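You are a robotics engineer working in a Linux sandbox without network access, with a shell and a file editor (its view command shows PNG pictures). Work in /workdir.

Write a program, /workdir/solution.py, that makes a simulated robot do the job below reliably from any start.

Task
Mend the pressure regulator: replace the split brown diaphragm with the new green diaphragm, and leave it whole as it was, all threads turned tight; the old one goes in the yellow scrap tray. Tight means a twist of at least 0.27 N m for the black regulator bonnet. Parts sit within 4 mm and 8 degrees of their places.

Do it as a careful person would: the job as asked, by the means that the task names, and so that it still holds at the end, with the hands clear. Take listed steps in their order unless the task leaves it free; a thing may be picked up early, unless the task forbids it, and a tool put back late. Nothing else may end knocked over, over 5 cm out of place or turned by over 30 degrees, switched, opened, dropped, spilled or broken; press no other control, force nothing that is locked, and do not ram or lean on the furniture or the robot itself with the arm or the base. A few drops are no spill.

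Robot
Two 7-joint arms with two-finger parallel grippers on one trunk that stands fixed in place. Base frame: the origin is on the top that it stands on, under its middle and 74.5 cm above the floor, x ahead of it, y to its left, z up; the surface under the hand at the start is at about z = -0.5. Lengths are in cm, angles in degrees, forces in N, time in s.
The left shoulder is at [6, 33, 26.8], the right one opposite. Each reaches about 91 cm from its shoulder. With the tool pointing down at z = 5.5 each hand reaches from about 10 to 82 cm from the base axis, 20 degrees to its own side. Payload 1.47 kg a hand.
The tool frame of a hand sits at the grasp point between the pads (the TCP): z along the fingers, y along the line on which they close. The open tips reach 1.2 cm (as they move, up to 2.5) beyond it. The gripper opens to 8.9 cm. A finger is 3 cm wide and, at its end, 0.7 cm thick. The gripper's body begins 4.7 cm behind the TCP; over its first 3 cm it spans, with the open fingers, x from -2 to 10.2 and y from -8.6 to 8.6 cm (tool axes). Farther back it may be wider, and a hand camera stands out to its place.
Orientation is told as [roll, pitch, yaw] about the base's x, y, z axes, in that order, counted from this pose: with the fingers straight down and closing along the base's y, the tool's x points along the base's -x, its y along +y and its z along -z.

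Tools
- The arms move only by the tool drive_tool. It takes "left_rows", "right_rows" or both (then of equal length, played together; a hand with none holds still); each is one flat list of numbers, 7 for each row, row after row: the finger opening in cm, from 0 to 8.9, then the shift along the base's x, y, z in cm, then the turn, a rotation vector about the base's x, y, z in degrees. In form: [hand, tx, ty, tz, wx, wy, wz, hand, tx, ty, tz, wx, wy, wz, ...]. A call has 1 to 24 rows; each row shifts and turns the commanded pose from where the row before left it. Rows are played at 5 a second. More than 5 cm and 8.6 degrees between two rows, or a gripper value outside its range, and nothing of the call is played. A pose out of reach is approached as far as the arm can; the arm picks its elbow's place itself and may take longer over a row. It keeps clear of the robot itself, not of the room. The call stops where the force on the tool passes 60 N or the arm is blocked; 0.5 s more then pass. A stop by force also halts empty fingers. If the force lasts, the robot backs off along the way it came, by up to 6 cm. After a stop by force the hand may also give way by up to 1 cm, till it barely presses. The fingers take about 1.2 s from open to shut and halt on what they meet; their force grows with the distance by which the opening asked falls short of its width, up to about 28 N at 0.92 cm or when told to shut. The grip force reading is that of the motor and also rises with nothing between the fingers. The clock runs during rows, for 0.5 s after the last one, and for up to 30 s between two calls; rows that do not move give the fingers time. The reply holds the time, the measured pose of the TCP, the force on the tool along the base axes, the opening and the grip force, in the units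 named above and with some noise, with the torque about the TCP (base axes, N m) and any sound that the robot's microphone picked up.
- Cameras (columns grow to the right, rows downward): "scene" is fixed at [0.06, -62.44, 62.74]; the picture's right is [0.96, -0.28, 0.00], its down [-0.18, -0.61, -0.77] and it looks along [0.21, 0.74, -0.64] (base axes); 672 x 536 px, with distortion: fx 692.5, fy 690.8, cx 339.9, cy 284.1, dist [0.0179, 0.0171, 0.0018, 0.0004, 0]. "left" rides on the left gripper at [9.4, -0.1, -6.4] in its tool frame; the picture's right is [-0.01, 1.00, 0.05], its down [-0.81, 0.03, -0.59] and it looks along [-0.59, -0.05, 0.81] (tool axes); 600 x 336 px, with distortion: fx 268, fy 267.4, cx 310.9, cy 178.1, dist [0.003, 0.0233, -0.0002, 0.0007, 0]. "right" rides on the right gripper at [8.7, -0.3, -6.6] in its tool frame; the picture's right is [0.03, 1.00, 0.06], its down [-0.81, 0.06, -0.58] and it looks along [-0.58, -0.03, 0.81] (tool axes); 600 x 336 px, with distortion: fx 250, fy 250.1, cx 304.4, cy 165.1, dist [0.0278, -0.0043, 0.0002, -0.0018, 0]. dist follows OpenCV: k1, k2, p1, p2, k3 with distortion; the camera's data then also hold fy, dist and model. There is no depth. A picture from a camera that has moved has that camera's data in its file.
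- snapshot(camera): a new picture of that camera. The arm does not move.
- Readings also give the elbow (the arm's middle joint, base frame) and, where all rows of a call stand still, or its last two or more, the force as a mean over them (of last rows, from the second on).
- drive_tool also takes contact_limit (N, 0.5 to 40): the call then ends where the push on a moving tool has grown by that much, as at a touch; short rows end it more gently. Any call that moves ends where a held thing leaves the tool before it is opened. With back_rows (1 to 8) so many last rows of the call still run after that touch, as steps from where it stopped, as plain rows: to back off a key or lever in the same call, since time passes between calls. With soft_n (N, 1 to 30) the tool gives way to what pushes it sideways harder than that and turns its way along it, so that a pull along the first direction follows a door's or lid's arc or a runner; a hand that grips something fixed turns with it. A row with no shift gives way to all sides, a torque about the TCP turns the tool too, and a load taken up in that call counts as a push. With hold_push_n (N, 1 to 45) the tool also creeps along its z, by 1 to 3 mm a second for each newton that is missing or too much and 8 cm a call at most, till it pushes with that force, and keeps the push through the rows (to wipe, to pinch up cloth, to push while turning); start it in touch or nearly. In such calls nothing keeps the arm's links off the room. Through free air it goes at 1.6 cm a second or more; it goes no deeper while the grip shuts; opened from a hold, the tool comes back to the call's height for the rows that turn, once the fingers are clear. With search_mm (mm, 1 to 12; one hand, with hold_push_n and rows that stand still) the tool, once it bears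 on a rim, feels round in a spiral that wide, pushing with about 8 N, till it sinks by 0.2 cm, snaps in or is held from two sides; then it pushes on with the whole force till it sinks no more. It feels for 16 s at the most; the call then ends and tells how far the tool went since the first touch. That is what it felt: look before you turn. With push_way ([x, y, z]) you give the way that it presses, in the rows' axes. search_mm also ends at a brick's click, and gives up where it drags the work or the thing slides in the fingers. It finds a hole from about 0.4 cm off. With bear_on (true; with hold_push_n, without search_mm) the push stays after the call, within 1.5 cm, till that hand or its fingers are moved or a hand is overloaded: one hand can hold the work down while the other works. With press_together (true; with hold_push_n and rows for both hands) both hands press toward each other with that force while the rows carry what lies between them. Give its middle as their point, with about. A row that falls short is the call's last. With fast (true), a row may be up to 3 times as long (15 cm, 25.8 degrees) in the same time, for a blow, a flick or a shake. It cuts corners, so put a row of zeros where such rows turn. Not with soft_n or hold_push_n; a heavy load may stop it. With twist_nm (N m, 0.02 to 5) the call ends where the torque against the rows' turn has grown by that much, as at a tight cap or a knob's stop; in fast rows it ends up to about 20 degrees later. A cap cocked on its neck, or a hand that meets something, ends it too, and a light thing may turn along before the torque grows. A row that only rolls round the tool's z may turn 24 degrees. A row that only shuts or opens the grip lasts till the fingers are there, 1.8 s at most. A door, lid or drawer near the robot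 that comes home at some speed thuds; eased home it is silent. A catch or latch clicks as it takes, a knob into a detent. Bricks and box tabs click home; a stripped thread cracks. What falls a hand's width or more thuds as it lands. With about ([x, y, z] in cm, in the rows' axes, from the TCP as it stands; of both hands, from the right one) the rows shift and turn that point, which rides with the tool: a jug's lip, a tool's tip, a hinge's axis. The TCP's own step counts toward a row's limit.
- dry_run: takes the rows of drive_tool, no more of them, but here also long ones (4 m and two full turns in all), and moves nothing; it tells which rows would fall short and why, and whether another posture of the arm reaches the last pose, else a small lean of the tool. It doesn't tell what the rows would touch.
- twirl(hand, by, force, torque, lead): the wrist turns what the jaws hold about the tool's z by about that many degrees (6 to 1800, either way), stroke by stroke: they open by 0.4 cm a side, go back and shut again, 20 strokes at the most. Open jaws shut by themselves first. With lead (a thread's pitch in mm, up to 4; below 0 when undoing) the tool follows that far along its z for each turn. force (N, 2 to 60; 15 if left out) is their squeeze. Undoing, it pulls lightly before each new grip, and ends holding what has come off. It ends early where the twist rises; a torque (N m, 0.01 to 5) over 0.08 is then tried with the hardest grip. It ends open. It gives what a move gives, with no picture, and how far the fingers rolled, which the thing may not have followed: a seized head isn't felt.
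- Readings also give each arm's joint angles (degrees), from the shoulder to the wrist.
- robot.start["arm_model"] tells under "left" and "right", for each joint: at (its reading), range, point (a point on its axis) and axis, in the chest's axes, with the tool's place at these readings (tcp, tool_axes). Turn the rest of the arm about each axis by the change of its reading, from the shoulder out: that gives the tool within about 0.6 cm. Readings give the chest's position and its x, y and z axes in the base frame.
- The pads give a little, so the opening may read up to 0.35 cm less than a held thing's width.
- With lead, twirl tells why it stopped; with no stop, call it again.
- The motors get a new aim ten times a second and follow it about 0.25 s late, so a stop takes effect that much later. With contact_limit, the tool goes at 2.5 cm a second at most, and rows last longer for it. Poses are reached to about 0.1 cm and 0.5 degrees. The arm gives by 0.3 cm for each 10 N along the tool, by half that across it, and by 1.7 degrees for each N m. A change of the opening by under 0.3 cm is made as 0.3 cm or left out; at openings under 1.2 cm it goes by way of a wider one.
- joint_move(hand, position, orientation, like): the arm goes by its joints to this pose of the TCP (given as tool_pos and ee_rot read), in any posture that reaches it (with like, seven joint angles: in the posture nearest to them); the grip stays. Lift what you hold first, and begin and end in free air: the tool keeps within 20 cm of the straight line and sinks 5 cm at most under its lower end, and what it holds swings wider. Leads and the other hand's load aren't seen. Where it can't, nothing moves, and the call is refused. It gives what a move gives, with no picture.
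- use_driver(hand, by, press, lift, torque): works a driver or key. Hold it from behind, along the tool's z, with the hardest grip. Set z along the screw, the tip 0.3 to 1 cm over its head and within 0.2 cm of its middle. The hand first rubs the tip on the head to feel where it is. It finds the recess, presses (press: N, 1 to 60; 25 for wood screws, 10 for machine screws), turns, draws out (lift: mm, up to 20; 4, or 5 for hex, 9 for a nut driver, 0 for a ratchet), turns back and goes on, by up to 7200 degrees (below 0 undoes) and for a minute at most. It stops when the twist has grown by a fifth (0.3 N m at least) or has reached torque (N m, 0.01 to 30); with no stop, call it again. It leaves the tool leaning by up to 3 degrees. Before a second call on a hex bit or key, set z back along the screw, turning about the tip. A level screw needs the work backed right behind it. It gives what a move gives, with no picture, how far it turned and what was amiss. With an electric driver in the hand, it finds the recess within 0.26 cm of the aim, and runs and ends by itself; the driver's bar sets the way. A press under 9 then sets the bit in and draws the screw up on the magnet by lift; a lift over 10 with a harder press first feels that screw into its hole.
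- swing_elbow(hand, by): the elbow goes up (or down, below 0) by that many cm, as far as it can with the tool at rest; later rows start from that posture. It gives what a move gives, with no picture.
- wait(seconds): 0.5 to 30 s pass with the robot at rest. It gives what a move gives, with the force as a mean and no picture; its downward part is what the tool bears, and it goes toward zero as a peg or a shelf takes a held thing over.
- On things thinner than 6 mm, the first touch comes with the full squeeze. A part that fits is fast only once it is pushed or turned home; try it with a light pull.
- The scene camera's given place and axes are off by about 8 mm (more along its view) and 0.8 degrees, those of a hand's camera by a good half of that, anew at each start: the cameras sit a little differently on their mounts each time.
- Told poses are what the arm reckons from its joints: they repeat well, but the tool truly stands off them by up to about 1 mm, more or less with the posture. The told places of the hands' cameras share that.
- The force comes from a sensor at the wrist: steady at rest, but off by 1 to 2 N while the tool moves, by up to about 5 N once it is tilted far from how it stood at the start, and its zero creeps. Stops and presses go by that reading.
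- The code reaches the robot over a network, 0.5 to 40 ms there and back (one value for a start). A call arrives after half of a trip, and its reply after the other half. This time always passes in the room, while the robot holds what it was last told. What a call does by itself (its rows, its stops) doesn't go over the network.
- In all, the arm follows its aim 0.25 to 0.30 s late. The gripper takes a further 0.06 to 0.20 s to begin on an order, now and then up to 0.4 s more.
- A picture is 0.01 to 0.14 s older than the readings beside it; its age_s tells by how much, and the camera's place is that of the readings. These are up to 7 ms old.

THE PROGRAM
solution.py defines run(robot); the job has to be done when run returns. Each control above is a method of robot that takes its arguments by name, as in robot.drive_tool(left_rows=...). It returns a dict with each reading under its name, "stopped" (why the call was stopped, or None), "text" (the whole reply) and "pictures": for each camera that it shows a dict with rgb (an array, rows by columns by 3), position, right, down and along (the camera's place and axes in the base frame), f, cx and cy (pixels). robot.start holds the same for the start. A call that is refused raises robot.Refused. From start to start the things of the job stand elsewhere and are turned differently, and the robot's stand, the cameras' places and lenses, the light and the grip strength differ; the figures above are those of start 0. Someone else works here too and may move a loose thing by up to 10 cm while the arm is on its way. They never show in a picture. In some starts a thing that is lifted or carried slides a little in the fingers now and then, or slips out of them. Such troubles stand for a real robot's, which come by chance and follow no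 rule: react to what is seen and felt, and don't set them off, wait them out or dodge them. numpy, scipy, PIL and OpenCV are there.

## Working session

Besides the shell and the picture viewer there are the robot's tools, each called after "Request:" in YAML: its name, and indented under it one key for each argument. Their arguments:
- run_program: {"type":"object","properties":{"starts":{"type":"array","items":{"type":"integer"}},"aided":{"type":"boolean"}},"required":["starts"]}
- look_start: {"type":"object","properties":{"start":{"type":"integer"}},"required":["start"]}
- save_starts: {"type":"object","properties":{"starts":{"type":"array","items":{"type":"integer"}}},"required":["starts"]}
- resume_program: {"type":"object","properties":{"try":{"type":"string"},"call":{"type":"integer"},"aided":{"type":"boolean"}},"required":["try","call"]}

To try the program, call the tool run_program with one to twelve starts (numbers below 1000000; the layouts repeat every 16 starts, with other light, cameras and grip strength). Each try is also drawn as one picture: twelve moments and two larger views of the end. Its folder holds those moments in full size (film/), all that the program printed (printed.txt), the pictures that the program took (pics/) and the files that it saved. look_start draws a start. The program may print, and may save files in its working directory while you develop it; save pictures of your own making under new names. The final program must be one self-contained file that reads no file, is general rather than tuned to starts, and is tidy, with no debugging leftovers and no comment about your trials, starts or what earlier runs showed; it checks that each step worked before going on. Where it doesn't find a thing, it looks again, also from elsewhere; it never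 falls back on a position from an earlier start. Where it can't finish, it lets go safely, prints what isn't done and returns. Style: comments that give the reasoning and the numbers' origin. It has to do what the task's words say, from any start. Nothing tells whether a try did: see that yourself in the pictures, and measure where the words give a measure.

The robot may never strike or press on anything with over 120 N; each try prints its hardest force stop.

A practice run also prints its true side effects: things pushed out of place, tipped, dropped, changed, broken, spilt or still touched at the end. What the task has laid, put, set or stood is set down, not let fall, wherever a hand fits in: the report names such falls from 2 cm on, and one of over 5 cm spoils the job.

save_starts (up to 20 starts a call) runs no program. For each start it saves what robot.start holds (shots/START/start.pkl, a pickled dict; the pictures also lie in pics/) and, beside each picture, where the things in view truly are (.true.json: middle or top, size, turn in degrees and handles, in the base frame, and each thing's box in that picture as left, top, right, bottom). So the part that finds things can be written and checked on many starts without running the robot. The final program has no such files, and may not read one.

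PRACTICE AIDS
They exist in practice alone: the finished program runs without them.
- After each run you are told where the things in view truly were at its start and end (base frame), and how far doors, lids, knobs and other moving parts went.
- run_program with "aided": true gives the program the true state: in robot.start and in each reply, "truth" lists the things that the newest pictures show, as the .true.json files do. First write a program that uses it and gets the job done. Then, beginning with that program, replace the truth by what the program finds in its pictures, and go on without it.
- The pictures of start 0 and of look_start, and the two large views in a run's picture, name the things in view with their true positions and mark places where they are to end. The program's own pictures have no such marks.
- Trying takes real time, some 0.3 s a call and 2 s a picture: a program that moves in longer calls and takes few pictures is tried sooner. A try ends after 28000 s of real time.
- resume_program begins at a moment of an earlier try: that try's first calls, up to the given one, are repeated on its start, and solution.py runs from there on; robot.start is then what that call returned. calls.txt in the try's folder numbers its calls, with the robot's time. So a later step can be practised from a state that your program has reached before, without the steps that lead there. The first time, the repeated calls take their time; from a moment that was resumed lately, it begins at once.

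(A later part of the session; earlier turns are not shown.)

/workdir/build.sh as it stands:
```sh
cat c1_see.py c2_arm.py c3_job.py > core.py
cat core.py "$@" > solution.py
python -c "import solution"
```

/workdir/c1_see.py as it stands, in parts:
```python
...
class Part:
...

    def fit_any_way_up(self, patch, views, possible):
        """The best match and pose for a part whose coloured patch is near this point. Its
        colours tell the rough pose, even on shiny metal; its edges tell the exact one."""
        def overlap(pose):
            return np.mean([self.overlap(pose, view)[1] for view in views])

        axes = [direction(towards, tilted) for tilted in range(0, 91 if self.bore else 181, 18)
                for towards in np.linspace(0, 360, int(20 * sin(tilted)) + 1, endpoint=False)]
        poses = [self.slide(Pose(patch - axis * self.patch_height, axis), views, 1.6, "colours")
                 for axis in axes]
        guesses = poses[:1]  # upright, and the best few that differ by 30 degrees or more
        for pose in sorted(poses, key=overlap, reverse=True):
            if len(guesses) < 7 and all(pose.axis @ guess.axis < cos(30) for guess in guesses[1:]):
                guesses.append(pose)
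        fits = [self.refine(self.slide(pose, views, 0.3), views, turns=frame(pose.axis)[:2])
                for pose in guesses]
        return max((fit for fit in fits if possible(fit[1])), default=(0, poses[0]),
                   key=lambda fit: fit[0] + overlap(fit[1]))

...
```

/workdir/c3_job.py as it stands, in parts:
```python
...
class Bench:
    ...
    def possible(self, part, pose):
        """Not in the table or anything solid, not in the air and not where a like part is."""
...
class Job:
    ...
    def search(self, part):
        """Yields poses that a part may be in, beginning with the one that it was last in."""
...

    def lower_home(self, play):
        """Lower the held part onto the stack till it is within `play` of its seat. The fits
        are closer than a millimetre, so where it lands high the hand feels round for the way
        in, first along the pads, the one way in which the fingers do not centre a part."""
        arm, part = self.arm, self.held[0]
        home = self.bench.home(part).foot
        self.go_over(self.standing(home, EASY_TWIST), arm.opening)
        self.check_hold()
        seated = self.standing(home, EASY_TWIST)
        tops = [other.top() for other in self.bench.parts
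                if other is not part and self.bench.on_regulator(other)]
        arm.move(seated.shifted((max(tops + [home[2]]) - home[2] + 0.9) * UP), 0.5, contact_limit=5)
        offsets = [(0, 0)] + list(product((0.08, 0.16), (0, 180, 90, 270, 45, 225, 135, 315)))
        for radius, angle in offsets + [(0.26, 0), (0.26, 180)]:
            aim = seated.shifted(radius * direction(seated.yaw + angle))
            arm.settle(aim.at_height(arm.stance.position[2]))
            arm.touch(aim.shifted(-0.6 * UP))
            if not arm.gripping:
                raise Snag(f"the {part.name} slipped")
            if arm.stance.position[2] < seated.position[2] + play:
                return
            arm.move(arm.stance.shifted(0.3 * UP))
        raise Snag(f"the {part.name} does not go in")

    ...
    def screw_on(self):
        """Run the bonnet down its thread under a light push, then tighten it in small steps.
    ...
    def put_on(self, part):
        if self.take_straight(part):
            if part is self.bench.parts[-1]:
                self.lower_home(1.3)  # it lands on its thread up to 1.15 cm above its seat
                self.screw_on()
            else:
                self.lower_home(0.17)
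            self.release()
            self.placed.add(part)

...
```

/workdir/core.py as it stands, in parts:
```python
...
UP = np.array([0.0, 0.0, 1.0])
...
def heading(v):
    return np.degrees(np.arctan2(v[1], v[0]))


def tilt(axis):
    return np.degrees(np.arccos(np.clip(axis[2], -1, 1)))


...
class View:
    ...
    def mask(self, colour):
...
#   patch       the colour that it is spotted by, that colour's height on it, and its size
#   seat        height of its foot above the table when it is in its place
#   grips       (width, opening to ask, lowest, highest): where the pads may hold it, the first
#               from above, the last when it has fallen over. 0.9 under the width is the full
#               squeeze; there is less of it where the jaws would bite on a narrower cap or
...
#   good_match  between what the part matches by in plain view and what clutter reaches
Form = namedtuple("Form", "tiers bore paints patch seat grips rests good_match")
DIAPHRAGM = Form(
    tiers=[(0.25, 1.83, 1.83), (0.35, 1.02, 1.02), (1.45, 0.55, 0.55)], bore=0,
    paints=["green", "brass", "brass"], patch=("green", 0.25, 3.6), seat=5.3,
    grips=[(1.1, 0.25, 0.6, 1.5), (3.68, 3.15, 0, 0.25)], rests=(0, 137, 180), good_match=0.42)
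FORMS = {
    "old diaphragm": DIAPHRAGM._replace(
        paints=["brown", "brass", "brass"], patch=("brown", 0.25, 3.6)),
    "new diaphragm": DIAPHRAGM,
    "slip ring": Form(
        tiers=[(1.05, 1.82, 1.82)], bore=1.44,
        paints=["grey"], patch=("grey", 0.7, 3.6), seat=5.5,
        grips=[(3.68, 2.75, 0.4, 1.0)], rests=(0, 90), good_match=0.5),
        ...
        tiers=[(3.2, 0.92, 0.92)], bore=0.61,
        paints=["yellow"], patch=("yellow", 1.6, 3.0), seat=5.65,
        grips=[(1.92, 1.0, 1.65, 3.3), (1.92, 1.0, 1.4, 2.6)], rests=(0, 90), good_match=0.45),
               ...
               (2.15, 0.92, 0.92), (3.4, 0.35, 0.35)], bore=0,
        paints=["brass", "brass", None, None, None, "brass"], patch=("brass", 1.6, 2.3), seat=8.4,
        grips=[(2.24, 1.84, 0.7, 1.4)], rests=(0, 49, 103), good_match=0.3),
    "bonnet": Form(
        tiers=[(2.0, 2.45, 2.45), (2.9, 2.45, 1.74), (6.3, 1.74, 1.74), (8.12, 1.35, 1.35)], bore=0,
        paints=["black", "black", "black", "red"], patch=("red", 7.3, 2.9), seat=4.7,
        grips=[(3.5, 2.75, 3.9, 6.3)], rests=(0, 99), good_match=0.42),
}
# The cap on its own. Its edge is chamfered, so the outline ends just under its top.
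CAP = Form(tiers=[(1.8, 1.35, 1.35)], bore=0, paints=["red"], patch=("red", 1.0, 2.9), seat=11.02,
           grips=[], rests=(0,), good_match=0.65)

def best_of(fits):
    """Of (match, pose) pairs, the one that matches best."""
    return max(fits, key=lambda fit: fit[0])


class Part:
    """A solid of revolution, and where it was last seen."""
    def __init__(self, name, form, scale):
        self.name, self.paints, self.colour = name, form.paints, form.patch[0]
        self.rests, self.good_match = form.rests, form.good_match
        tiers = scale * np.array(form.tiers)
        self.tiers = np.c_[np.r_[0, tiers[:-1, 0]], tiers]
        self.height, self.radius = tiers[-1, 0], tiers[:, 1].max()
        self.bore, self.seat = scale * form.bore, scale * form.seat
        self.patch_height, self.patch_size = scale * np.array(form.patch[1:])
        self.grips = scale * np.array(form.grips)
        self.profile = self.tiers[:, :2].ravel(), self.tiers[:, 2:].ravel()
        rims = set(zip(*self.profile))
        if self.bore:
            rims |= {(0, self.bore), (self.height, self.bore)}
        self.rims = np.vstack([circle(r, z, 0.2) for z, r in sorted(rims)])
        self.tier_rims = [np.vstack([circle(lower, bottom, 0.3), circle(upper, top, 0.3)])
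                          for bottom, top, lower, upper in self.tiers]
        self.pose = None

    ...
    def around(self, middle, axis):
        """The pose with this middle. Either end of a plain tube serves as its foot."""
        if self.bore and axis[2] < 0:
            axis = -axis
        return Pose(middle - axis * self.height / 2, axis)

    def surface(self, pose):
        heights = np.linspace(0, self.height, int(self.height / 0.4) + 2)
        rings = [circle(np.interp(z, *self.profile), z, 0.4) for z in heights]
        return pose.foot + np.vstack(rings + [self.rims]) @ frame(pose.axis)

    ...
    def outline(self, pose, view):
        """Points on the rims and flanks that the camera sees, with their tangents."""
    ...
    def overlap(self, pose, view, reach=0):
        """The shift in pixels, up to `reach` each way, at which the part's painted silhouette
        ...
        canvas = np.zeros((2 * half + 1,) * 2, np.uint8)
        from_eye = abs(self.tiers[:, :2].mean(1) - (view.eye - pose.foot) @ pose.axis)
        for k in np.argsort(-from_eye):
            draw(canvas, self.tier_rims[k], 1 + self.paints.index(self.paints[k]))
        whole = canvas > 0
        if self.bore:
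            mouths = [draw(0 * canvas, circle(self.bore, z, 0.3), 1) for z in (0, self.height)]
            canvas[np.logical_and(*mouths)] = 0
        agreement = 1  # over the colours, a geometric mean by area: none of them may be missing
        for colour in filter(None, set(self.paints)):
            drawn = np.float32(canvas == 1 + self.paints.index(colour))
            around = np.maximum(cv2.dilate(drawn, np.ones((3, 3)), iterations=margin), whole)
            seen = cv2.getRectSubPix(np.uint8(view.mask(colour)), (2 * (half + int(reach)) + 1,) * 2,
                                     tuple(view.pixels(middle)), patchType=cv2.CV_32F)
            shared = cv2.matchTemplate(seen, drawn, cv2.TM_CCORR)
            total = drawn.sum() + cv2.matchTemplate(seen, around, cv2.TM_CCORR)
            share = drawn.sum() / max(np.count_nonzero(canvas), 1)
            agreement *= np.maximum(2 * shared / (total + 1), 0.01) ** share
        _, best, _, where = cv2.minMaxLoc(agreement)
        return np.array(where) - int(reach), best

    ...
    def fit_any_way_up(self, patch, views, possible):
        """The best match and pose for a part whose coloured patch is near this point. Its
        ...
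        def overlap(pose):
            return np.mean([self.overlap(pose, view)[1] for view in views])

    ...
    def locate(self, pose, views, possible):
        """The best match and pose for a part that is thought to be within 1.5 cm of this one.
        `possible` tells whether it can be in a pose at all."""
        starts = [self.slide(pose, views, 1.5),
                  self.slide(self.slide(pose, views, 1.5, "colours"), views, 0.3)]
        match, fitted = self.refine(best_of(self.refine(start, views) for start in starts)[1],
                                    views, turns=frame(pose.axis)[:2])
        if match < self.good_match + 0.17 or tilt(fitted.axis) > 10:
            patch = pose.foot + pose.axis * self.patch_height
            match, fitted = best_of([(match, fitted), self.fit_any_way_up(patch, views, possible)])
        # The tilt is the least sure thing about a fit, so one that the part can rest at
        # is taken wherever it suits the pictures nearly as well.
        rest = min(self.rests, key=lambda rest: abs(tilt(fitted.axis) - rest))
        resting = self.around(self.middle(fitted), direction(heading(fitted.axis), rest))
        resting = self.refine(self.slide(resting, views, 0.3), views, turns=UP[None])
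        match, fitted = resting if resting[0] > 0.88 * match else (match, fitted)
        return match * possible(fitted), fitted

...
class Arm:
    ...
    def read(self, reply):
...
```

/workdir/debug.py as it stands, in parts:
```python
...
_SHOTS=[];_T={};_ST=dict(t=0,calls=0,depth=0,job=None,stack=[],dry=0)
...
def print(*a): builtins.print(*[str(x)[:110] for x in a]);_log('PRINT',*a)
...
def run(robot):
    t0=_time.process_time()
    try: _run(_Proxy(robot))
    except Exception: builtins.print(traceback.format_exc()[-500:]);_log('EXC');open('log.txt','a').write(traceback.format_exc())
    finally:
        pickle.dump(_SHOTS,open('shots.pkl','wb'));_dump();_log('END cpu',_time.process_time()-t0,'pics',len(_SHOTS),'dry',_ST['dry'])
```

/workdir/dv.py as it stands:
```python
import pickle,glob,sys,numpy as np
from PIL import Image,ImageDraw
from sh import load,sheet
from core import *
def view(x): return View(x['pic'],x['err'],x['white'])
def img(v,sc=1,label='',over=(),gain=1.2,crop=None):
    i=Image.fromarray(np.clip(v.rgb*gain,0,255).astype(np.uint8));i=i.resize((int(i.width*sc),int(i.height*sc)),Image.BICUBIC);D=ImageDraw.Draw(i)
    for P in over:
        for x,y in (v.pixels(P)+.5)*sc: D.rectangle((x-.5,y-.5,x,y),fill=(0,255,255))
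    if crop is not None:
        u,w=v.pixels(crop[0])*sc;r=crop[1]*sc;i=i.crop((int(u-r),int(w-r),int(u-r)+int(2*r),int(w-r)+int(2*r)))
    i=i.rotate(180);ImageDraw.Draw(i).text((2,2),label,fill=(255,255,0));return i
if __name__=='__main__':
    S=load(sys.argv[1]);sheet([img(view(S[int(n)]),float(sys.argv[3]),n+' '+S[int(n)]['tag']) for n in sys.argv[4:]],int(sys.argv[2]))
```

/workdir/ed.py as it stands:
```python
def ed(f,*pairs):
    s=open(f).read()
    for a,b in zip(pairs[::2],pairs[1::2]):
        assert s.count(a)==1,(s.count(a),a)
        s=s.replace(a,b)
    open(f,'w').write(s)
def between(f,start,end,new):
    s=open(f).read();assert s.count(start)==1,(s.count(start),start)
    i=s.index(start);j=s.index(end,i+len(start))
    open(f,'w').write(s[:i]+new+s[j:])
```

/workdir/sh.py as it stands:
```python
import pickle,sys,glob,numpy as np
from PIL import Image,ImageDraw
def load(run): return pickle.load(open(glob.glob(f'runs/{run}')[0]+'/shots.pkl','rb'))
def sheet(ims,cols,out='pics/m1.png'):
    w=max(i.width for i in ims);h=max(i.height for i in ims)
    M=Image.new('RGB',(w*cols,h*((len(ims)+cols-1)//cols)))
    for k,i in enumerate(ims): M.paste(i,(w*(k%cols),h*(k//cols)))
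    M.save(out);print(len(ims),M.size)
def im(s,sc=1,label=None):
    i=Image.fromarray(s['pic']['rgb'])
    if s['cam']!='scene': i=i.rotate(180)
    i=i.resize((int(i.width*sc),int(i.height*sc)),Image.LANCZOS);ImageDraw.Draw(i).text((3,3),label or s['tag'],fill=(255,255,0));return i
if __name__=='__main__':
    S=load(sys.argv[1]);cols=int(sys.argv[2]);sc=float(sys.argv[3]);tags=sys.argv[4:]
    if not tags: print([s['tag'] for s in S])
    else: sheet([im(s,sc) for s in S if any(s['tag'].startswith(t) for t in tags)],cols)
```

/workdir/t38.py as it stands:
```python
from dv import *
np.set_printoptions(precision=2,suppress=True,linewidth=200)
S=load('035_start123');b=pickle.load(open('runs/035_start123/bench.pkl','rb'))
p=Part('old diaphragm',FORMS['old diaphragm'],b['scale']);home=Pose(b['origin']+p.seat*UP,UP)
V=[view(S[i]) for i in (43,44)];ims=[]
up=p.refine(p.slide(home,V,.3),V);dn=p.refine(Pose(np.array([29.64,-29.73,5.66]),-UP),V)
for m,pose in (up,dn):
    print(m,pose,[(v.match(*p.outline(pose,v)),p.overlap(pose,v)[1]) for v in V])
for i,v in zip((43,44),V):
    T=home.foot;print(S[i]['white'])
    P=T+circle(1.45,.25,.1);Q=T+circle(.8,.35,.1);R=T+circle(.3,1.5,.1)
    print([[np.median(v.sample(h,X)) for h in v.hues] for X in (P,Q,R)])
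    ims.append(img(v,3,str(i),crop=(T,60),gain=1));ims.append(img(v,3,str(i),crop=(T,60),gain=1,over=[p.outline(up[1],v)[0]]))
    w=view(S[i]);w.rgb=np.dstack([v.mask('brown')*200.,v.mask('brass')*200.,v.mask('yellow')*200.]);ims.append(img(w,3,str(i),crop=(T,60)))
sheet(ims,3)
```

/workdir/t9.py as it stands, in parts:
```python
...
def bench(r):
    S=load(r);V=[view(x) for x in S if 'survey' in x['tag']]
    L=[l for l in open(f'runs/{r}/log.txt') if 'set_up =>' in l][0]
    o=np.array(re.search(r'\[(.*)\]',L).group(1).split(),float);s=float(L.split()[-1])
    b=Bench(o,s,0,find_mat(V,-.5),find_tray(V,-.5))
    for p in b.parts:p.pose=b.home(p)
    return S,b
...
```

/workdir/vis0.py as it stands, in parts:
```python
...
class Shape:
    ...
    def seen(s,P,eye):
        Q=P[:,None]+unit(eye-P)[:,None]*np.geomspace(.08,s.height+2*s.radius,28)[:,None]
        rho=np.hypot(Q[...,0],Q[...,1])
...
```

```bash
cd /workdir && n=$(grep -n "put_on <new" runs/035_start118/log.txt | head -1 | cut -d: -f1); sed -n "$n,$((n+62))p" runs/035_start118/log.txt | grep -v " dry " | sed 's/J \[.*//' | cut -c1-190; grep "set_up =>\|locate => <old" runs/035_start118/log.txt | cut -c1-150
```

```text
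 384.7 #346 put_on <new diaphragm>
 384.7 #347   best_grasp => (St([ 52.67 -46.53   2.42] y-76 p0) 1.13 2.73 (0.26) Pose([ 0.   0.  -3.1] t0 h0) -0.00 True)
 391.0 #352   refine => <new diaphragm> (0.59 Pose([ 52.55 -46.42  -0.68] t0 h0)) (V55) true [ 52.7 -46.4   0. ] -0.80 0
 392.6 #354   refine => <new diaphragm> (0.48 Pose([ 52.57 -46.46  -0.68] t0 h0)) (V56) true [ 52.7 -46.4   0. ] -0.80 0
 396.1 #358  take => <new diaphragm> gap 1.11 N 24.70 w 1.13 F [-0.8 -0.9  0.2] [ -28.   23.   12.  125.   -9.   33. -114.]
 404.6 #365   check_hold => <new diaphragm> N 24.20 Pose([ 0.   0.  -3.1] t0 h0) Pose([ 37.19 -14.52   9.36] t0 h150) true [ 37.1 -14.4  10. ] 9.20 0
 411.7 #371   touch => True St([ 37.1  -14.52   7.87] y-30 p-0) goal [ 37.08 -14.53   7.14] F [-0.7 -1.   0.6] gap 1.11 
 411.7 #371  lower_home => <new diaphragm> miss [0.03 0.01 0.13]
 431.2 #393   locate => <new diaphragm> (0.59 Pose([ 37.08 -14.51   4.63] t0 h0)) (V58 V59) true [ 37.1 -14.5   5.4] 4.60 0
 443.9 #406   locate => <slip ring> (0.70 Pose([28.1  -4.86 -0.66] t0 h0)) (V60 V61) true [28.  -4.8 -0.3] -0.80 0
 444.8 #407 put_on <slip ring>
 444.8 #408   best_grasp => (St([28.1  -4.86  2.16] y-8 p0) 3.77 5.37 (2.82) Pose([ 0.    0.   -2.82] t0 h0) -0.00 True)
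 449.1 #411   refine => <slip ring> (0.68 Pose([28.05 -4.87 -0.66] t0 h0)) (V62) true [28.  -4.8 -0.3] -0.80 0
 450.4 #413   refine => <slip ring> (0.65 Pose([28.02 -4.89 -0.66] t0 h0)) (V63) true [28.  -4.8 -0.3] -0.80 0
 455.2 #418  take => <slip ring> gap 3.72 N 27.90 w 3.77 F [-0.6 -0.9  2.8] [  50.    5.    2.  152.   -0.   23. -119.]
 459.1 #422   check_hold => <slip ring> N 28.00 Pose([ 0.    0.   -2.82] t0 h0) Pose([ 37.11 -14.56   9.44] t0 h-29) true [ 37.1 -14.5   9.7] 9.20 0
 467.6 #428   touch => True St([ 37.13 -14.56   7.87] y-29 p0) goal [ 37.08 -14.53   7.06] F [-0.7 -1.2  0.7] gap 3.72 
 470.5 #431   touch => True St([ 37.15 -14.54   7.88] y-29 p0) goal [ 37.15 -14.57   7.06] F [-0.6 -1.1  0.3] gap 3.72 
 474.0 #435   touch => True St([ 37.01 -14.51   7.91] y-29 p0) goal [ 37.01 -14.5    7.06] F [-0.9 -1.4  0.2] gap 3.72 
 477.5 #439   touch => True St([ 37.08 -14.47   7.89] y-29 p-0) goal [ 37.12 -14.46   7.06] F [-1.1 -1.1 -0.2] gap 3.72 
 482.0 #444   touch => True St([ 37.04 -14.58   7.88] y-30 p-0) goal [ 37.04 -14.6    7.06] F [-0.5 -1.1  0.3] gap 3.72 
 484.8 #447   touch => True St([ 37.16 -14.53   7.92] y-30 p-0) goal [ 37.16 -14.51   7.06] F [-0.8 -0.9  0. ] gap 3.72 
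 490.0 #453   touch => True St([ 36.99 -14.53   7.88] y-29 p-0) goal [ 37.   -14.56   7.06] F [-0.6 -1.1  0.6] gap 3.72 
 495.0 #459   touch => True St([ 37.01 -14.43   7.96] y-29 p-0) goal [ 37.06 -14.46   7.06] F [-0.8 -1.2  0.3] gap 3.72 
 500.2 #465   touch => True St([ 37.1  -14.62   7.89] y-29 p-0) goal [ 37.1  -14.61   7.06] F [-1.  -0.7  0. ] gap 3.72 
 504.3 #470   touch => True St([ 37.17 -14.61   7.89] y-29 p0) goal [ 37.22 -14.61   7.06] F [-0.9 -0.9 -0.1] gap 3.72 
 509.1 #476   touch => True St([ 37.03 -14.37   7.99] y-29 p0) goal [ 36.94 -14.46   7.06] F [-1.1 -1.2  0.1] gap 3.72 
 512.1 #479   touch => True St([ 37.11 -14.44   7.9 ] y-29 p-0) goal [ 37.16 -14.4    7.06] F [-1.1 -1.2 -0.1] gap 3.72 
 517.1 #485   touch => True St([ 37.03 -14.62   7.87] y-29 p-0) goal [ 37.   -14.67   7.06] F [-0.9 -0.8  0.3] gap 3.72 
 522.1 #491   touch => True St([ 37.17 -14.53   7.91] y-29 p-0) goal [ 37.24 -14.49   7.06] F [-0.9 -0.8  0. ] gap 3.72 
 525.1 #494   touch => True St([ 36.99 -14.55   7.86] y-29 p-0) goal [ 36.93 -14.58   7.06] F [-0.8 -1.2  0.5] gap 3.72 
 529.4 #499   touch => True St([ 37.06 -14.39   7.92] y-29 p0) goal [ 37.04 -14.38   7.06] F [-1.  -1.5 -0.1] gap 3.72 
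 534.6 #505   touch => True St([ 37.08 -14.64   7.86] y-29 p0) goal [ 37.13 -14.69   7.06] F [-1.  -1.   0.3] gap 3.72 
 539.5 #511   touch => True St([ 37.27 -14.62   7.97] y-29 p-0) goal [ 37.31 -14.66   7.06] F [-1.1 -1.2  0.2] gap 3.72 
 544.3 #516   touch => True St([ 36.89 -14.4    7.93] y-29 p-0) goal [ 36.85 -14.41   7.06] F [-0.8 -0.7  0. ] gap 3.72 
 545.0 #517 PRINT Trying again: the slip ring does not go in
 545.0 #517 park
 549.8 #523  check_hold => <slip ring> N 27.30 Pose([ 0.    0.   -2.82] t0 h0) Pose([27.98 -4.98  3.26] t0 h-8) true [27.9 -4.9  3.6] 2.90 3
 554.4 #525  touch => True St([28.06 -4.92  2.24] y-8 p-0) goal [28.  -5.  -0.8] F [-1.1 -1.  -0.1] gap 3.72 
 564.2 #535   locate => <slip ring> (0.72 Pose([28.08 -4.94 -0.66] t0 h0)) (V66 V67) true [28.  -4.9 -0.3] -0.80 0
 573.6 #545   locate => <new diaphragm> (0.59 Pose([ 37.1  -14.55   4.62] t0 h0)) (V68 V69) true [ 37.1 -14.5   5.4] 4.60 0
 574.5 #546 put_on <slip ring>
 574.5 #547   best_grasp => (St([28.08 -4.94  2.16] y-8 p0) 3.77 5.37 (2.82) Pose([ 0.    0.   -2.82] t0 h0) -0.00 True)
 580.4 #551   refine => <slip ring> (0.69 Pose([28.03 -4.93 -0.66] t0 h0)) (V70) true [28.  -4.9 -0.3] -0.80 0
 581.8 #553   refine => <slip ring> (0.64 Pose([27.97 -4.94 -0.66] t0 h0)) (V71) true [28.  -4.9 -0.3] -0.80 0
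 586.0 #558  take => <slip ring> gap 3.72 N 22.10 w 3.77 F [-0.9 -0.8 -0.2] [  45.    5.    6.  152.   -2.   23. -118.]
 589.9 #562   check_hold => <slip ring> N 22.80 Pose([ 0.    0.   -2.82] t0 h0) Pose([ 37.04 -14.58   9.5 ] t0 h0) true [ 37.  -14.5   9.9] 9.40 0
 598.2 #568   touch => True St([ 37.11 -14.48   7.77] y-29 p0) goal [ 37.08 -14.53   7.06] F [-1.  -1.1  0.1] gap 3.72 
 598.2 #568  lower_home => <slip ring> miss [0.03 0.05 0.11]
 607.3 #578   locate => <slip ring> (0.67 Pose([ 37.08 -14.49   4.91] t0 h0)) (V73 V74) true [ 37.1 -14.4   5.4] 4.80 0
 616.5 #588   locate => <spring> (0.75 Pose([ 27.96 -18.98  -0.7 ] t0 h0)) (V75 V76) true [ 27.9 -18.9   0.9] -0.80 0
 617.3 #589 put_on <spring>
 617.3 #590   best_grasp => (St([ 27.96 -18.98   3.49] y-27 p0) 1.97 3.57 (1.02) Pose([ 0.    0.   -4.19] t0 h0) -0.00 True)
 622.6 #594   refine => <spring> (0.75 Pose([ 27.89 -18.99  -0.7 ] t0 h0)) (V77) true [ 27.9 -18.9   0.9] -0.80 0
 624.5 #596   refine => <spring> (0.73 Pose([ 27.91 -18.95  -0.7 ] t0 h0)) (V78) true [ 27.9 -18.9   0.9] -0.80 0
 628.8 #601  take => <spring> gap 1.95 N 23.80 w 1.97 F [-1.4 -1.4 -0.4] [  50.  -15.  -22.  171.  -14.   24. -111.]
 632.5 #605   check_hold => <spring> N 23.20 Pose([ 0.    0.   -4.19] t0 h0) Pose([ 37.09 -14.57   9.4 ] t0 h0) true [ 37.1 -14.5  11. ] 9.30 1
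 639.5 #609   touch => True St([ 37.11 -14.53   9.19] y-29 p0) goal [ 37.08 -14.53   8.58] F [-1.  -1.2 -0.1] gap 1.95 
 639.5 #609  lower_home => <spring> miss [0.02 0.01 0.01]
 649.2 #620   locate => <spring> (0.62 Pose([ 37.11 -14.52   4.99] t0 h0)) (V80 V81) true [ 37.1 -14.4   6.6] 4.90 0
 659.2 #630   locate => <spring seat> (0.55 Pose([38.07 -1.01 -0.77] t0 h0)) (V82 V83) true [38.  -0.9  1. ] -0.80 0
 660.1 #631 put_on <spring seat>
 660.1 #632   best_grasp => (St([38.07 -1.01  2.44] y-15 p0) 2.30 3.90 (1.89) Pose([ 0.    0.   -3.21] t0 h0) -0.00 True)
 127.9 #107 set_up => None [ 37.08 -14.53  -0.8 ] scale 1.025
 331.9 #291   locate => <old diaphragm> (0.58 Pose([ 37.06 -14.55   4.65] t0 h0)) (V44 V45) true [ 37.  -14.5   5.4] 4.60 0
 368.9 #328   locate => <old diaphragm> (0.66 Pose([ 37.33 -33.2   -0.33] t0 h0)) (V50 V51) true [ 37.3 -33.1   0.4] -0.40 0
 917.4 #853   locate => <old diaphragm> (0.65 Pose([ 37.36 -33.23  -0.2 ] t0 h0)) (V96 V97) true [ 37.3 -33.1   0.4] -0.40 0
```

```bash
cd /workdir && cat > t39.py <<'E'
import glob,re,numpy as np,collections
np.set_printoptions(precision=2,suppress=True,linewidth=200)
R=collections.defaultdict(list)
for r in sorted(glob.glob('runs/03[0345]*')):
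    L=open(r+'/log.txt').read().split('\n');table=None;seen={};touches=[]
    for l in L:
        if 'set_up =>' in l: table=float(re.search(r'\[(.*?)\]',l).group(1).split()[2])
        m=re.search(r'locate => <(.*?)> \(\S+ Pose\(\[(.*?)\].*true \[.*\] (\S+)',l)
        if m: seen[m.group(1)]=(float(m.group(2).split()[2]),float(m.group(3)))
        if 'check_hold' in l: touches=[]
        m=re.search(r'touch => \w+ St\(\[(.*?)\]',l)
        if m: touches.append(float(m.group(1).split()[2]))
        m=re.search(r'lower_home => <(.*?)> miss \[(.*?)\]',l)
        if m:
            n=m.group(1);z=float(m.group(2).split()[2]);R[n].append((z,seen[n][0]-table,z-(seen[n][0]-table),table-seen[n][1]))
            if len(touches)>1: print(r,n,np.array(touches)-touches[-1]+z,'bias %.2f'%(seen[n][0]-table))
for n,a in R.items():
    a=np.array(a);print(n,len(a))
    for k,t in enumerate(('miss','seen-table','miss if snapped','table-true')): print('  ',t,np.percentile(a[:,k],[0,5,50,95,100]))
E
python t39.py
```

```text
runs/030_start69 spring [ 1.   -0.01] bias -0.00
runs/030_start71 spring [ 0.96  0.97 -0.09] bias 0.02
runs/030_start72 spring [1.16 1.16 0.09] bias 0.05
runs/030_start81 spring [ 0.97  1.01 -0.04] bias -0.06
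runs/033_start103 spring [0.18 0.21 0.2  0.18 0.18 0.21 0.2  0.19 0.17] bias 0.11
runs/034_start107 spring [1.02 0.02] bias 0.03
runs/035_start117 spring [1.12 1.13 0.  ] bias 0.06
runs/035_start118 bonnet [2.35 0.63] bias 0.11
runs/035_start124 slip ring [0.21 0.22 0.18 0.19 0.17 0.17 0.17 0.19 0.2  0.3  0.18 0.27 0.21 0.3  0.15] bias 0.06
runs/035_start124 spring [ 0.99  1.04 -0.04] bias -0.01
new diaphragm 46
   miss [-0.21 -0.14 -0.01  0.12  0.13]
   seen-table [-0.26 -0.11 -0.02  0.12  0.14]
   miss if snapped [-0.19 -0.1  -0.01  0.12  0.15]
   table-true [-0.18 -0.07  0.    0.05  0.08]
slip ring 46
   miss [-0.1  -0.02  0.05  0.15  0.15]
   seen-table [-0.19 -0.1   0.03  0.11  0.17]
   miss if snapped [-0.07 -0.04  0.03  0.11  0.15]
   table-true [-0.18 -0.07  0.    0.05  0.08]
spring 46
   miss [-0.2  -0.11  0.    0.1   0.17]
   seen-table [-0.12 -0.06  0.03  0.11  0.12]
   miss if snapped [-0.13 -0.12 -0.03  0.06  0.09]
   table-true [-0.18 -0.07  0.    0.05  0.08]
spring seat 46
   miss [-0.17 -0.1   0.03  0.12  0.17]
   seen-table [-0.14 -0.09  0.01  0.09  0.1 ]
   miss if snapped [-0.11 -0.09  0.01  0.12  0.19]
   table-true [-0.18 -0.07  0.    0.05  0.08]
bonnet 46
   miss [0.44 0.47 0.61 1.   1.07]
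   seen-table [-0.06  0.    0.05  0.1   0.11]
   miss if snapped [0.39 0.42 0.56 0.96 1.02]
   table-true [-0.18 -0.07  0.    0.05  0.08]
```

```bash
cd /workdir && cp core.py bak/core_035.py && python - <<'E'
from ed import *
ed('c1_see.py',
'''#   seat        height of its foot above the table when it is in its place
''','''#   seat        height of its foot above the table when it is in its place
#   play        half the height above that at which it lands if it misses its way in
''',
'"tiers bore paints patch seat grips rests good_match"','"tiers bore paints patch seat play grips rests good_match"',
'seat=5.3,','seat=5.3, play=0.2,','seat=5.5,','seat=5.5, play=0.3,','seat=5.65,','seat=5.65, play=0.5,',
'''        paints=["brass", "brass", None, None, None, "brass"], patch=("brass", 1.6, 2.3), seat=8.4,
        grips=[''','''        paints=["brass", "brass", None, None, None, "brass"], patch=("brass", 1.6, 2.3),
        seat=8.4, play=0.35, grips=[''',
'''        paints=["black", "black", "black", "red"], patch=("red", 7.3, 2.9), seat=4.7,
''','''        paints=["black", "black", "black", "red"], patch=("red", 7.3, 2.9),
        seat=4.7, play=1.4,  # it lands on its thread, up to 1.15 above its seat
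''',
'''patch=("red", 1.0, 2.9), seat=11.02,
           grips''','''patch=("red", 1.0, 2.9), seat=11.02,
           play=0, grips''',
'self.rests, self.good_match = form.rests, form.good_match','self.rests, self.good_match, self.play = form.rests, form.good_match, form.play',
'''        agreement = 1  # over the colours, a geometric mean by area: none of them may be missing
        for colour in filter(None, set(self.paints)):
''','''        # A geometric mean over the colours, by area: none may be missing, and none unexplained.
        logs, area = 0, 2 * np.isin(canvas, [k + 1 for k, paint in enumerate(self.paints) if not paint]).sum() + 1
        for colour in filter(None, set(self.paints)):
''',
'''            share = drawn.sum() / max(np.count_nonzero(canvas), 1)
            agreement *= np.maximum(2 * shared / (total + 1), 0.01) ** share
        _, best, _, where = cv2.minMaxLoc(agreement)
''','''            logs += total * np.log(np.maximum(2 * shared / (total + 1), 0.01))
            area = area + total
        _, best, _, where = cv2.minMaxLoc(np.exp(logs / area))
''',
'''            match, fitted = best_of([(match, fitted), self.fit_any_way_up(patch, views, possible)])
''','''            other = self.fit_any_way_up(patch, views, possible)
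            if other[0] > match * (1.15 if match > self.good_match and other[1].axis @ fitted.axis < 0 else 1):
                match, fitted = other
''')
ed('c3_job.py',
'''    def lower_home(self, play):
        """Lower the held part onto the stack till it is within `play` of its seat.''','''    def lower_home(self):
        """Lower the held part onto the stack till it is within its play of its seat.''',
'seated.position[2] + play:','seated.position[2] + part.play:',
'''            if part is self.bench.parts[-1]:
                self.lower_home(1.3)  # it lands on its thread up to 1.15 cm above its seat
                self.screw_on()
            else:
                self.lower_home(0.17)
''','''            self.lower_home()
            if part is self.bench.parts[-1]:
                self.screw_on()
''')
E
sh build.sh debug.py; python t38.py; cp tp.out tp_old.out; OMP_NUM_THREADS=1 timeout 570 python tp.py pos fallen neg > tp.out; cut -c1-220 tp.out
```

```text
0.5420285807495929 Pose(foot=array([ 29.61, -29.74,   5.15]), axis=array([0., 0., 1.])) [(0.40290572461120533, 0.8567396824939287), (0.36096191363545344, 0.8139223869644336)]
0.47197459811389536 Pose(foot=array([ 29.64, -29.74,   5.66]), axis=array([ 0.,  0., -1.])) [(0.4538267066637226, 0.4908481982084721), (0.4405466490633462, 0.5144688443328598)]
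[1.07 0.99 0.94]
[[np.float32(0.29193038), np.float32(0.28586787)], [np.float32(0.13646413), np.float32(0.49445546)], [np.float32(0.1038079), np.float32(0.4364674)]]
[1.07 0.99 0.94]
[[np.float32(0.32683745), np.float32(0.332992)], [np.float32(0.13282713), np.float32(0.4729699)], [np.float32(0.11555806), np.float32(0.45178849)]]
6 (1080, 720)
('bonnet', 'home') 18 [0.57 0.59 0.64] bad []
('bonnet', 'neg') 56 ['160:0.21 spring seat@', '169:0.19 spring seat', '279:0.18 spring seat@', '263:0.18 spring@', '262:0.18 spring seat@', '144:0.17 spring seat@']
('bonnet', 'off') 25 [0.57 0.63 0.67] bad []
('new diaphragm', 'home') 23 [0.58 0.61 0.63] bad []
('new diaphragm', 'neg') 42 ['42:0.26 old diaphragm', '148:0.26 old diaphragm', '240:0.26 old diaphragm', '298:0.25 old diaphragm', '297:0.25 old diaphragm', '94:0.25 old diaphragm']
('new diaphragm', 'off') 25 [0.69 0.72 0.76] bad []
('old diaphragm', 'fallen') 27 [0.43 0.48 0.69] bad []
('old diaphragm', 'home') 23 [0.56 0.58 0.61] bad []
('old diaphragm', 'neg') 73 ['207:0.25 new diaphragm', '150:0.25 new diaphragm', '206:0.24 new diaphragm', '30:0.23 new diaphragm', '222:0.23 new diaphragm', '268:0.23 new diaphragm']
('old diaphragm', 'off') 28 [0.64 0.69 0.73] bad ['239:0.75 e0.3 t0']
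('slip ring', 'fallen') 8 [0.47 0.48 0.53] bad ['9:0.65 e0.2 t10', '11:0.65 e0.1 t10', '41:0.35 e0.3 t37', '44:0.40 e2.2 t37']
('slip ring', 'home') 26 [0.55 0.57 0.63] bad []
('slip ring', 'neg') 27 ['84:0.30 new diaphragm@', '242:0.29 new diaphragm@', '194:0.27 new diaphragm@', '124:0.27 new diaphragm@', '96:0.25 new diaphragm@', '56:0.25 new diaphragm@']
('slip ring', 'off') 25 [0.66 0.67 0.71] bad []
('spring', 'fallen') 26 [0.46 0.63 0.67] bad ['12:0.05 e3.8 t50', '45:0.20 e1.5 t59', '49:0.04 e1.6 t59', '53:0.06 e1.2 t44', '55:0.26 e1.5 t21']
('spring', 'home') 24 [0.56 0.59 0.65] bad []
('spring', 'neg') 34 ['205:0.37 old diaphragm', '129:0.32 old diaphragm', '135:0.32 old diaphragm', '223:0.28 new diaphragm@', '52:0.27 slip ring@', '80:0.27 slip ring@']
('spring', 'off') 25 [0.72 0.74 0.76] bad []
('spring seat', 'fallen') 8 [0.44 0.45 0.47] bad ['26:0.40 e0.6 t102', '34:0.42 e0.8 t105']
('spring seat', 'home') 24 [0.5  0.52 0.55] bad []
('spring seat', 'neg') 39 ['83:0.44 new diaphragm', '193:0.43 new diaphragm', '285:0.42 new diaphragm', '17:0.40 old diaphragm', '5:0.39 old diaphragm', '177:0.36 old diaphragm']
('spring seat', 'off') 23 [0.49 0.51 0.54] bad []
365.7520272731781
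```

```bash
cd /workdir && cat > t40.py <<'E'
from dv import *
np.set_printoptions(precision=2,suppress=True,linewidth=200)
F=pickle.load(open('fallen.pkl','rb'));ims=[]
for i in (26,34):
    x=F[i];rng=np.random.default_rng(i);V=[view(s) for s in x['shots']];k=x['k'];p=Part(k,FORMS[k],x['s']);t=x['t'];print(t)
    orig=p.refine
    def rf(*a,**kw):
        m,pose=orig(*a,**kw);print('  %.2f'%m,pose.foot,'t%.0f h%.0f'%(tilt(pose.axis),heading(pose.axis)),np.array([(v.match(*p.outline(pose,v)),p.overlap(pose,v)[1]) for v in V]).ravel(),'low %.2f'%(p.surface(pose)[:,2].min()-t['foot_top_z'][0]));return m,pose
    p.refine=rf
    m,pose=p.locate(p.around(t['centre']+rng.normal(0,.3,3),UP),V,lambda q:True);T=np.array(t['centre'])
    for s,v in zip(x['shots'],V):
        ims.append(img(v,4,str(i),crop=(T,35),gain=1.2));ims.append(img(v,4,str(i),crop=(T,35),over=[p.outline(pose,v)[0]]))
        w=view(s);w.rgb=np.dstack([v.mask('brown')*0.,v.mask('brass')*200.,v.mask('yellow')*200.]);ims.append(img(w,4,str(i),crop=(T,35)))
sheet(ims,6)
E
python t40.py
```

```text
{'name': 'brass spring seat', 'centre': [21.4, -13.1, 0.6], 'size': [2.3, 2.3, 3.6], 'yaw': -168.0, 'tilt': 102, 'foot_top_z': [-1.1, 2.3]}
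  0.40 [ 21.92 -13.41  -1.08] t0 h0 [0.26 0.64 0.27 0.61] low 0.02
  0.40 [ 21.92 -13.41  -1.08] t0 h0 [0.26 0.64 0.27 0.61] low 0.02
  0.40 [ 22.04 -14.04  -1.07] t16 h93 [0.28 0.6  0.27 0.59] low -0.13
  0.40 [ 22.04 -14.05  -1.08] t16 h92 [0.28 0.6  0.27 0.59] low -0.14
  0.41 [ 22.8  -14.12   0.65] t100 h148 [0.19 0.89 0.26 0.9 ] low 0.36
  0.41 [ 22.81 -14.07   0.83] t100 h148 [0.19 0.89 0.26 0.9 ] low 0.54
  0.28 [ 22.12 -12.89  -0.27] t95 h-93 [0.11 0.71 0.11 0.77] low -0.47
  0.31 [ 22.75 -14.22   0.91] t102 h157 [0.13 0.75 0.16 0.76] low 0.58
  0.40 [ 21.97 -13.06   0.96] t158 h-96 [0.25 0.66 0.31 0.66] low -1.37
  0.21 [ 20.07 -13.34  -3.16] t15 h85 [0.07 0.62 0.18 0.64] low -2.21
  0.40 [ 21.91 -13.4   -1.12] t0 h0 [0.26 0.64 0.27 0.61] low -0.02
{'name': 'brass spring seat', 'centre': [33.8, -6.1, 0.9], 'size': [2.5, 2.5, 3.8], 'yaw': -62.0, 'tilt': 105, 'foot_top_z': [-1.3, 3.1]}
  0.41 [33.11 -6.36 -0.58] t0 h0 [0.27 0.62 0.3  0.62] low 0.72
  0.41 [33.11 -6.35 -0.58] t0 h0 [0.27 0.62 0.3  0.62] low 0.72
  0.41 [33.15 -6.65 -0.57] t10 h100 [0.27 0.62 0.32 0.6 ] low 0.62
  0.41 [33.14 -6.63 -0.57] t10 h100 [0.27 0.61 0.32 0.6 ] low 0.62
  0.46 [31.97 -6.54  1.46] t102 h15 [0.29 0.77 0.25 0.84] low 1.23
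  0.39 [32.61 -6.31  2.53] t170 h-7 [0.32 0.67 0.22 0.69] low 0.03
  0.30 [32.68 -6.48 -1.47] t77 h9 [0.15 0.61 0.17 0.75] low -1.22
  0.42 [33.31 -5.99  1.64] t165 h-103 [0.33 0.71 0.26 0.69] low -0.83
  0.30 [33.37 -7.17  2.04] t112 h124 [0.13 0.77 0.12 0.73] low 1.49
  0.32 [33.   -6.78  2.03] t167 h-11 [0.22 0.62 0.16 0.64] low -0.45
  0.42 [33.1  -6.35 -0.59] t0 h0 [0.28 0.63 0.3  0.62] low 0.71
12 (1680, 560)
```

View /workdir/pics/m1.png

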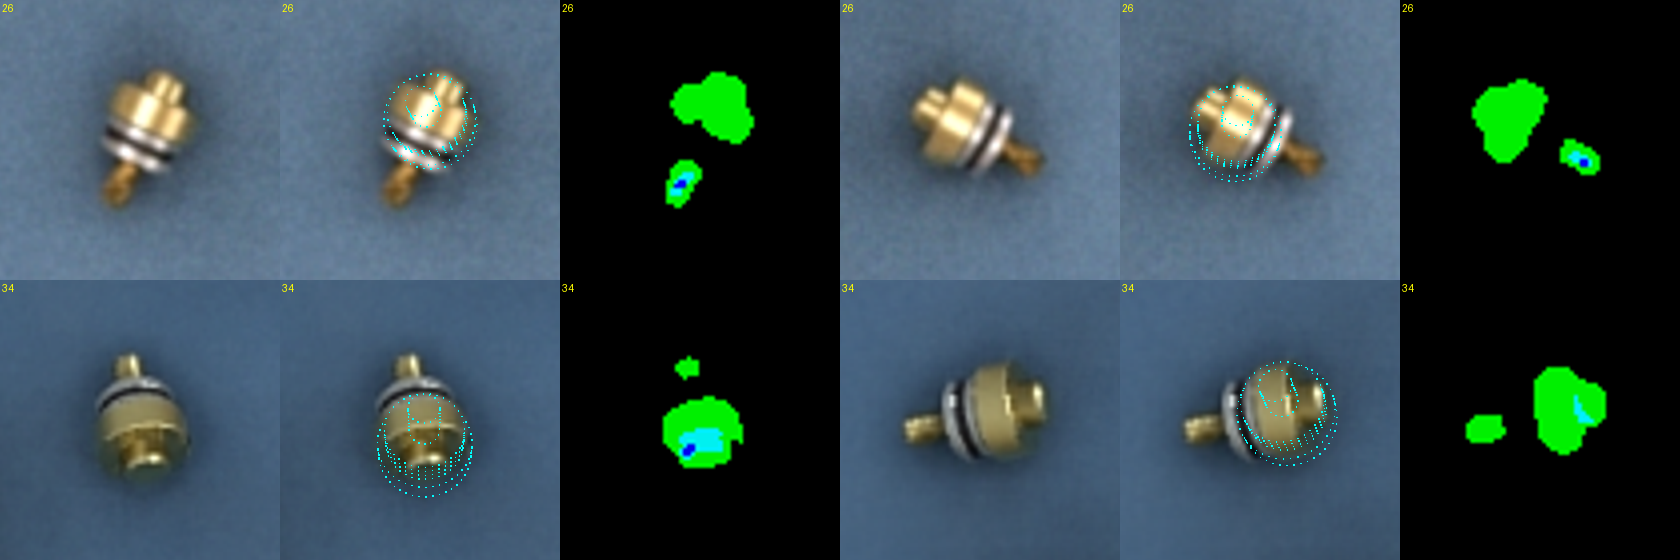

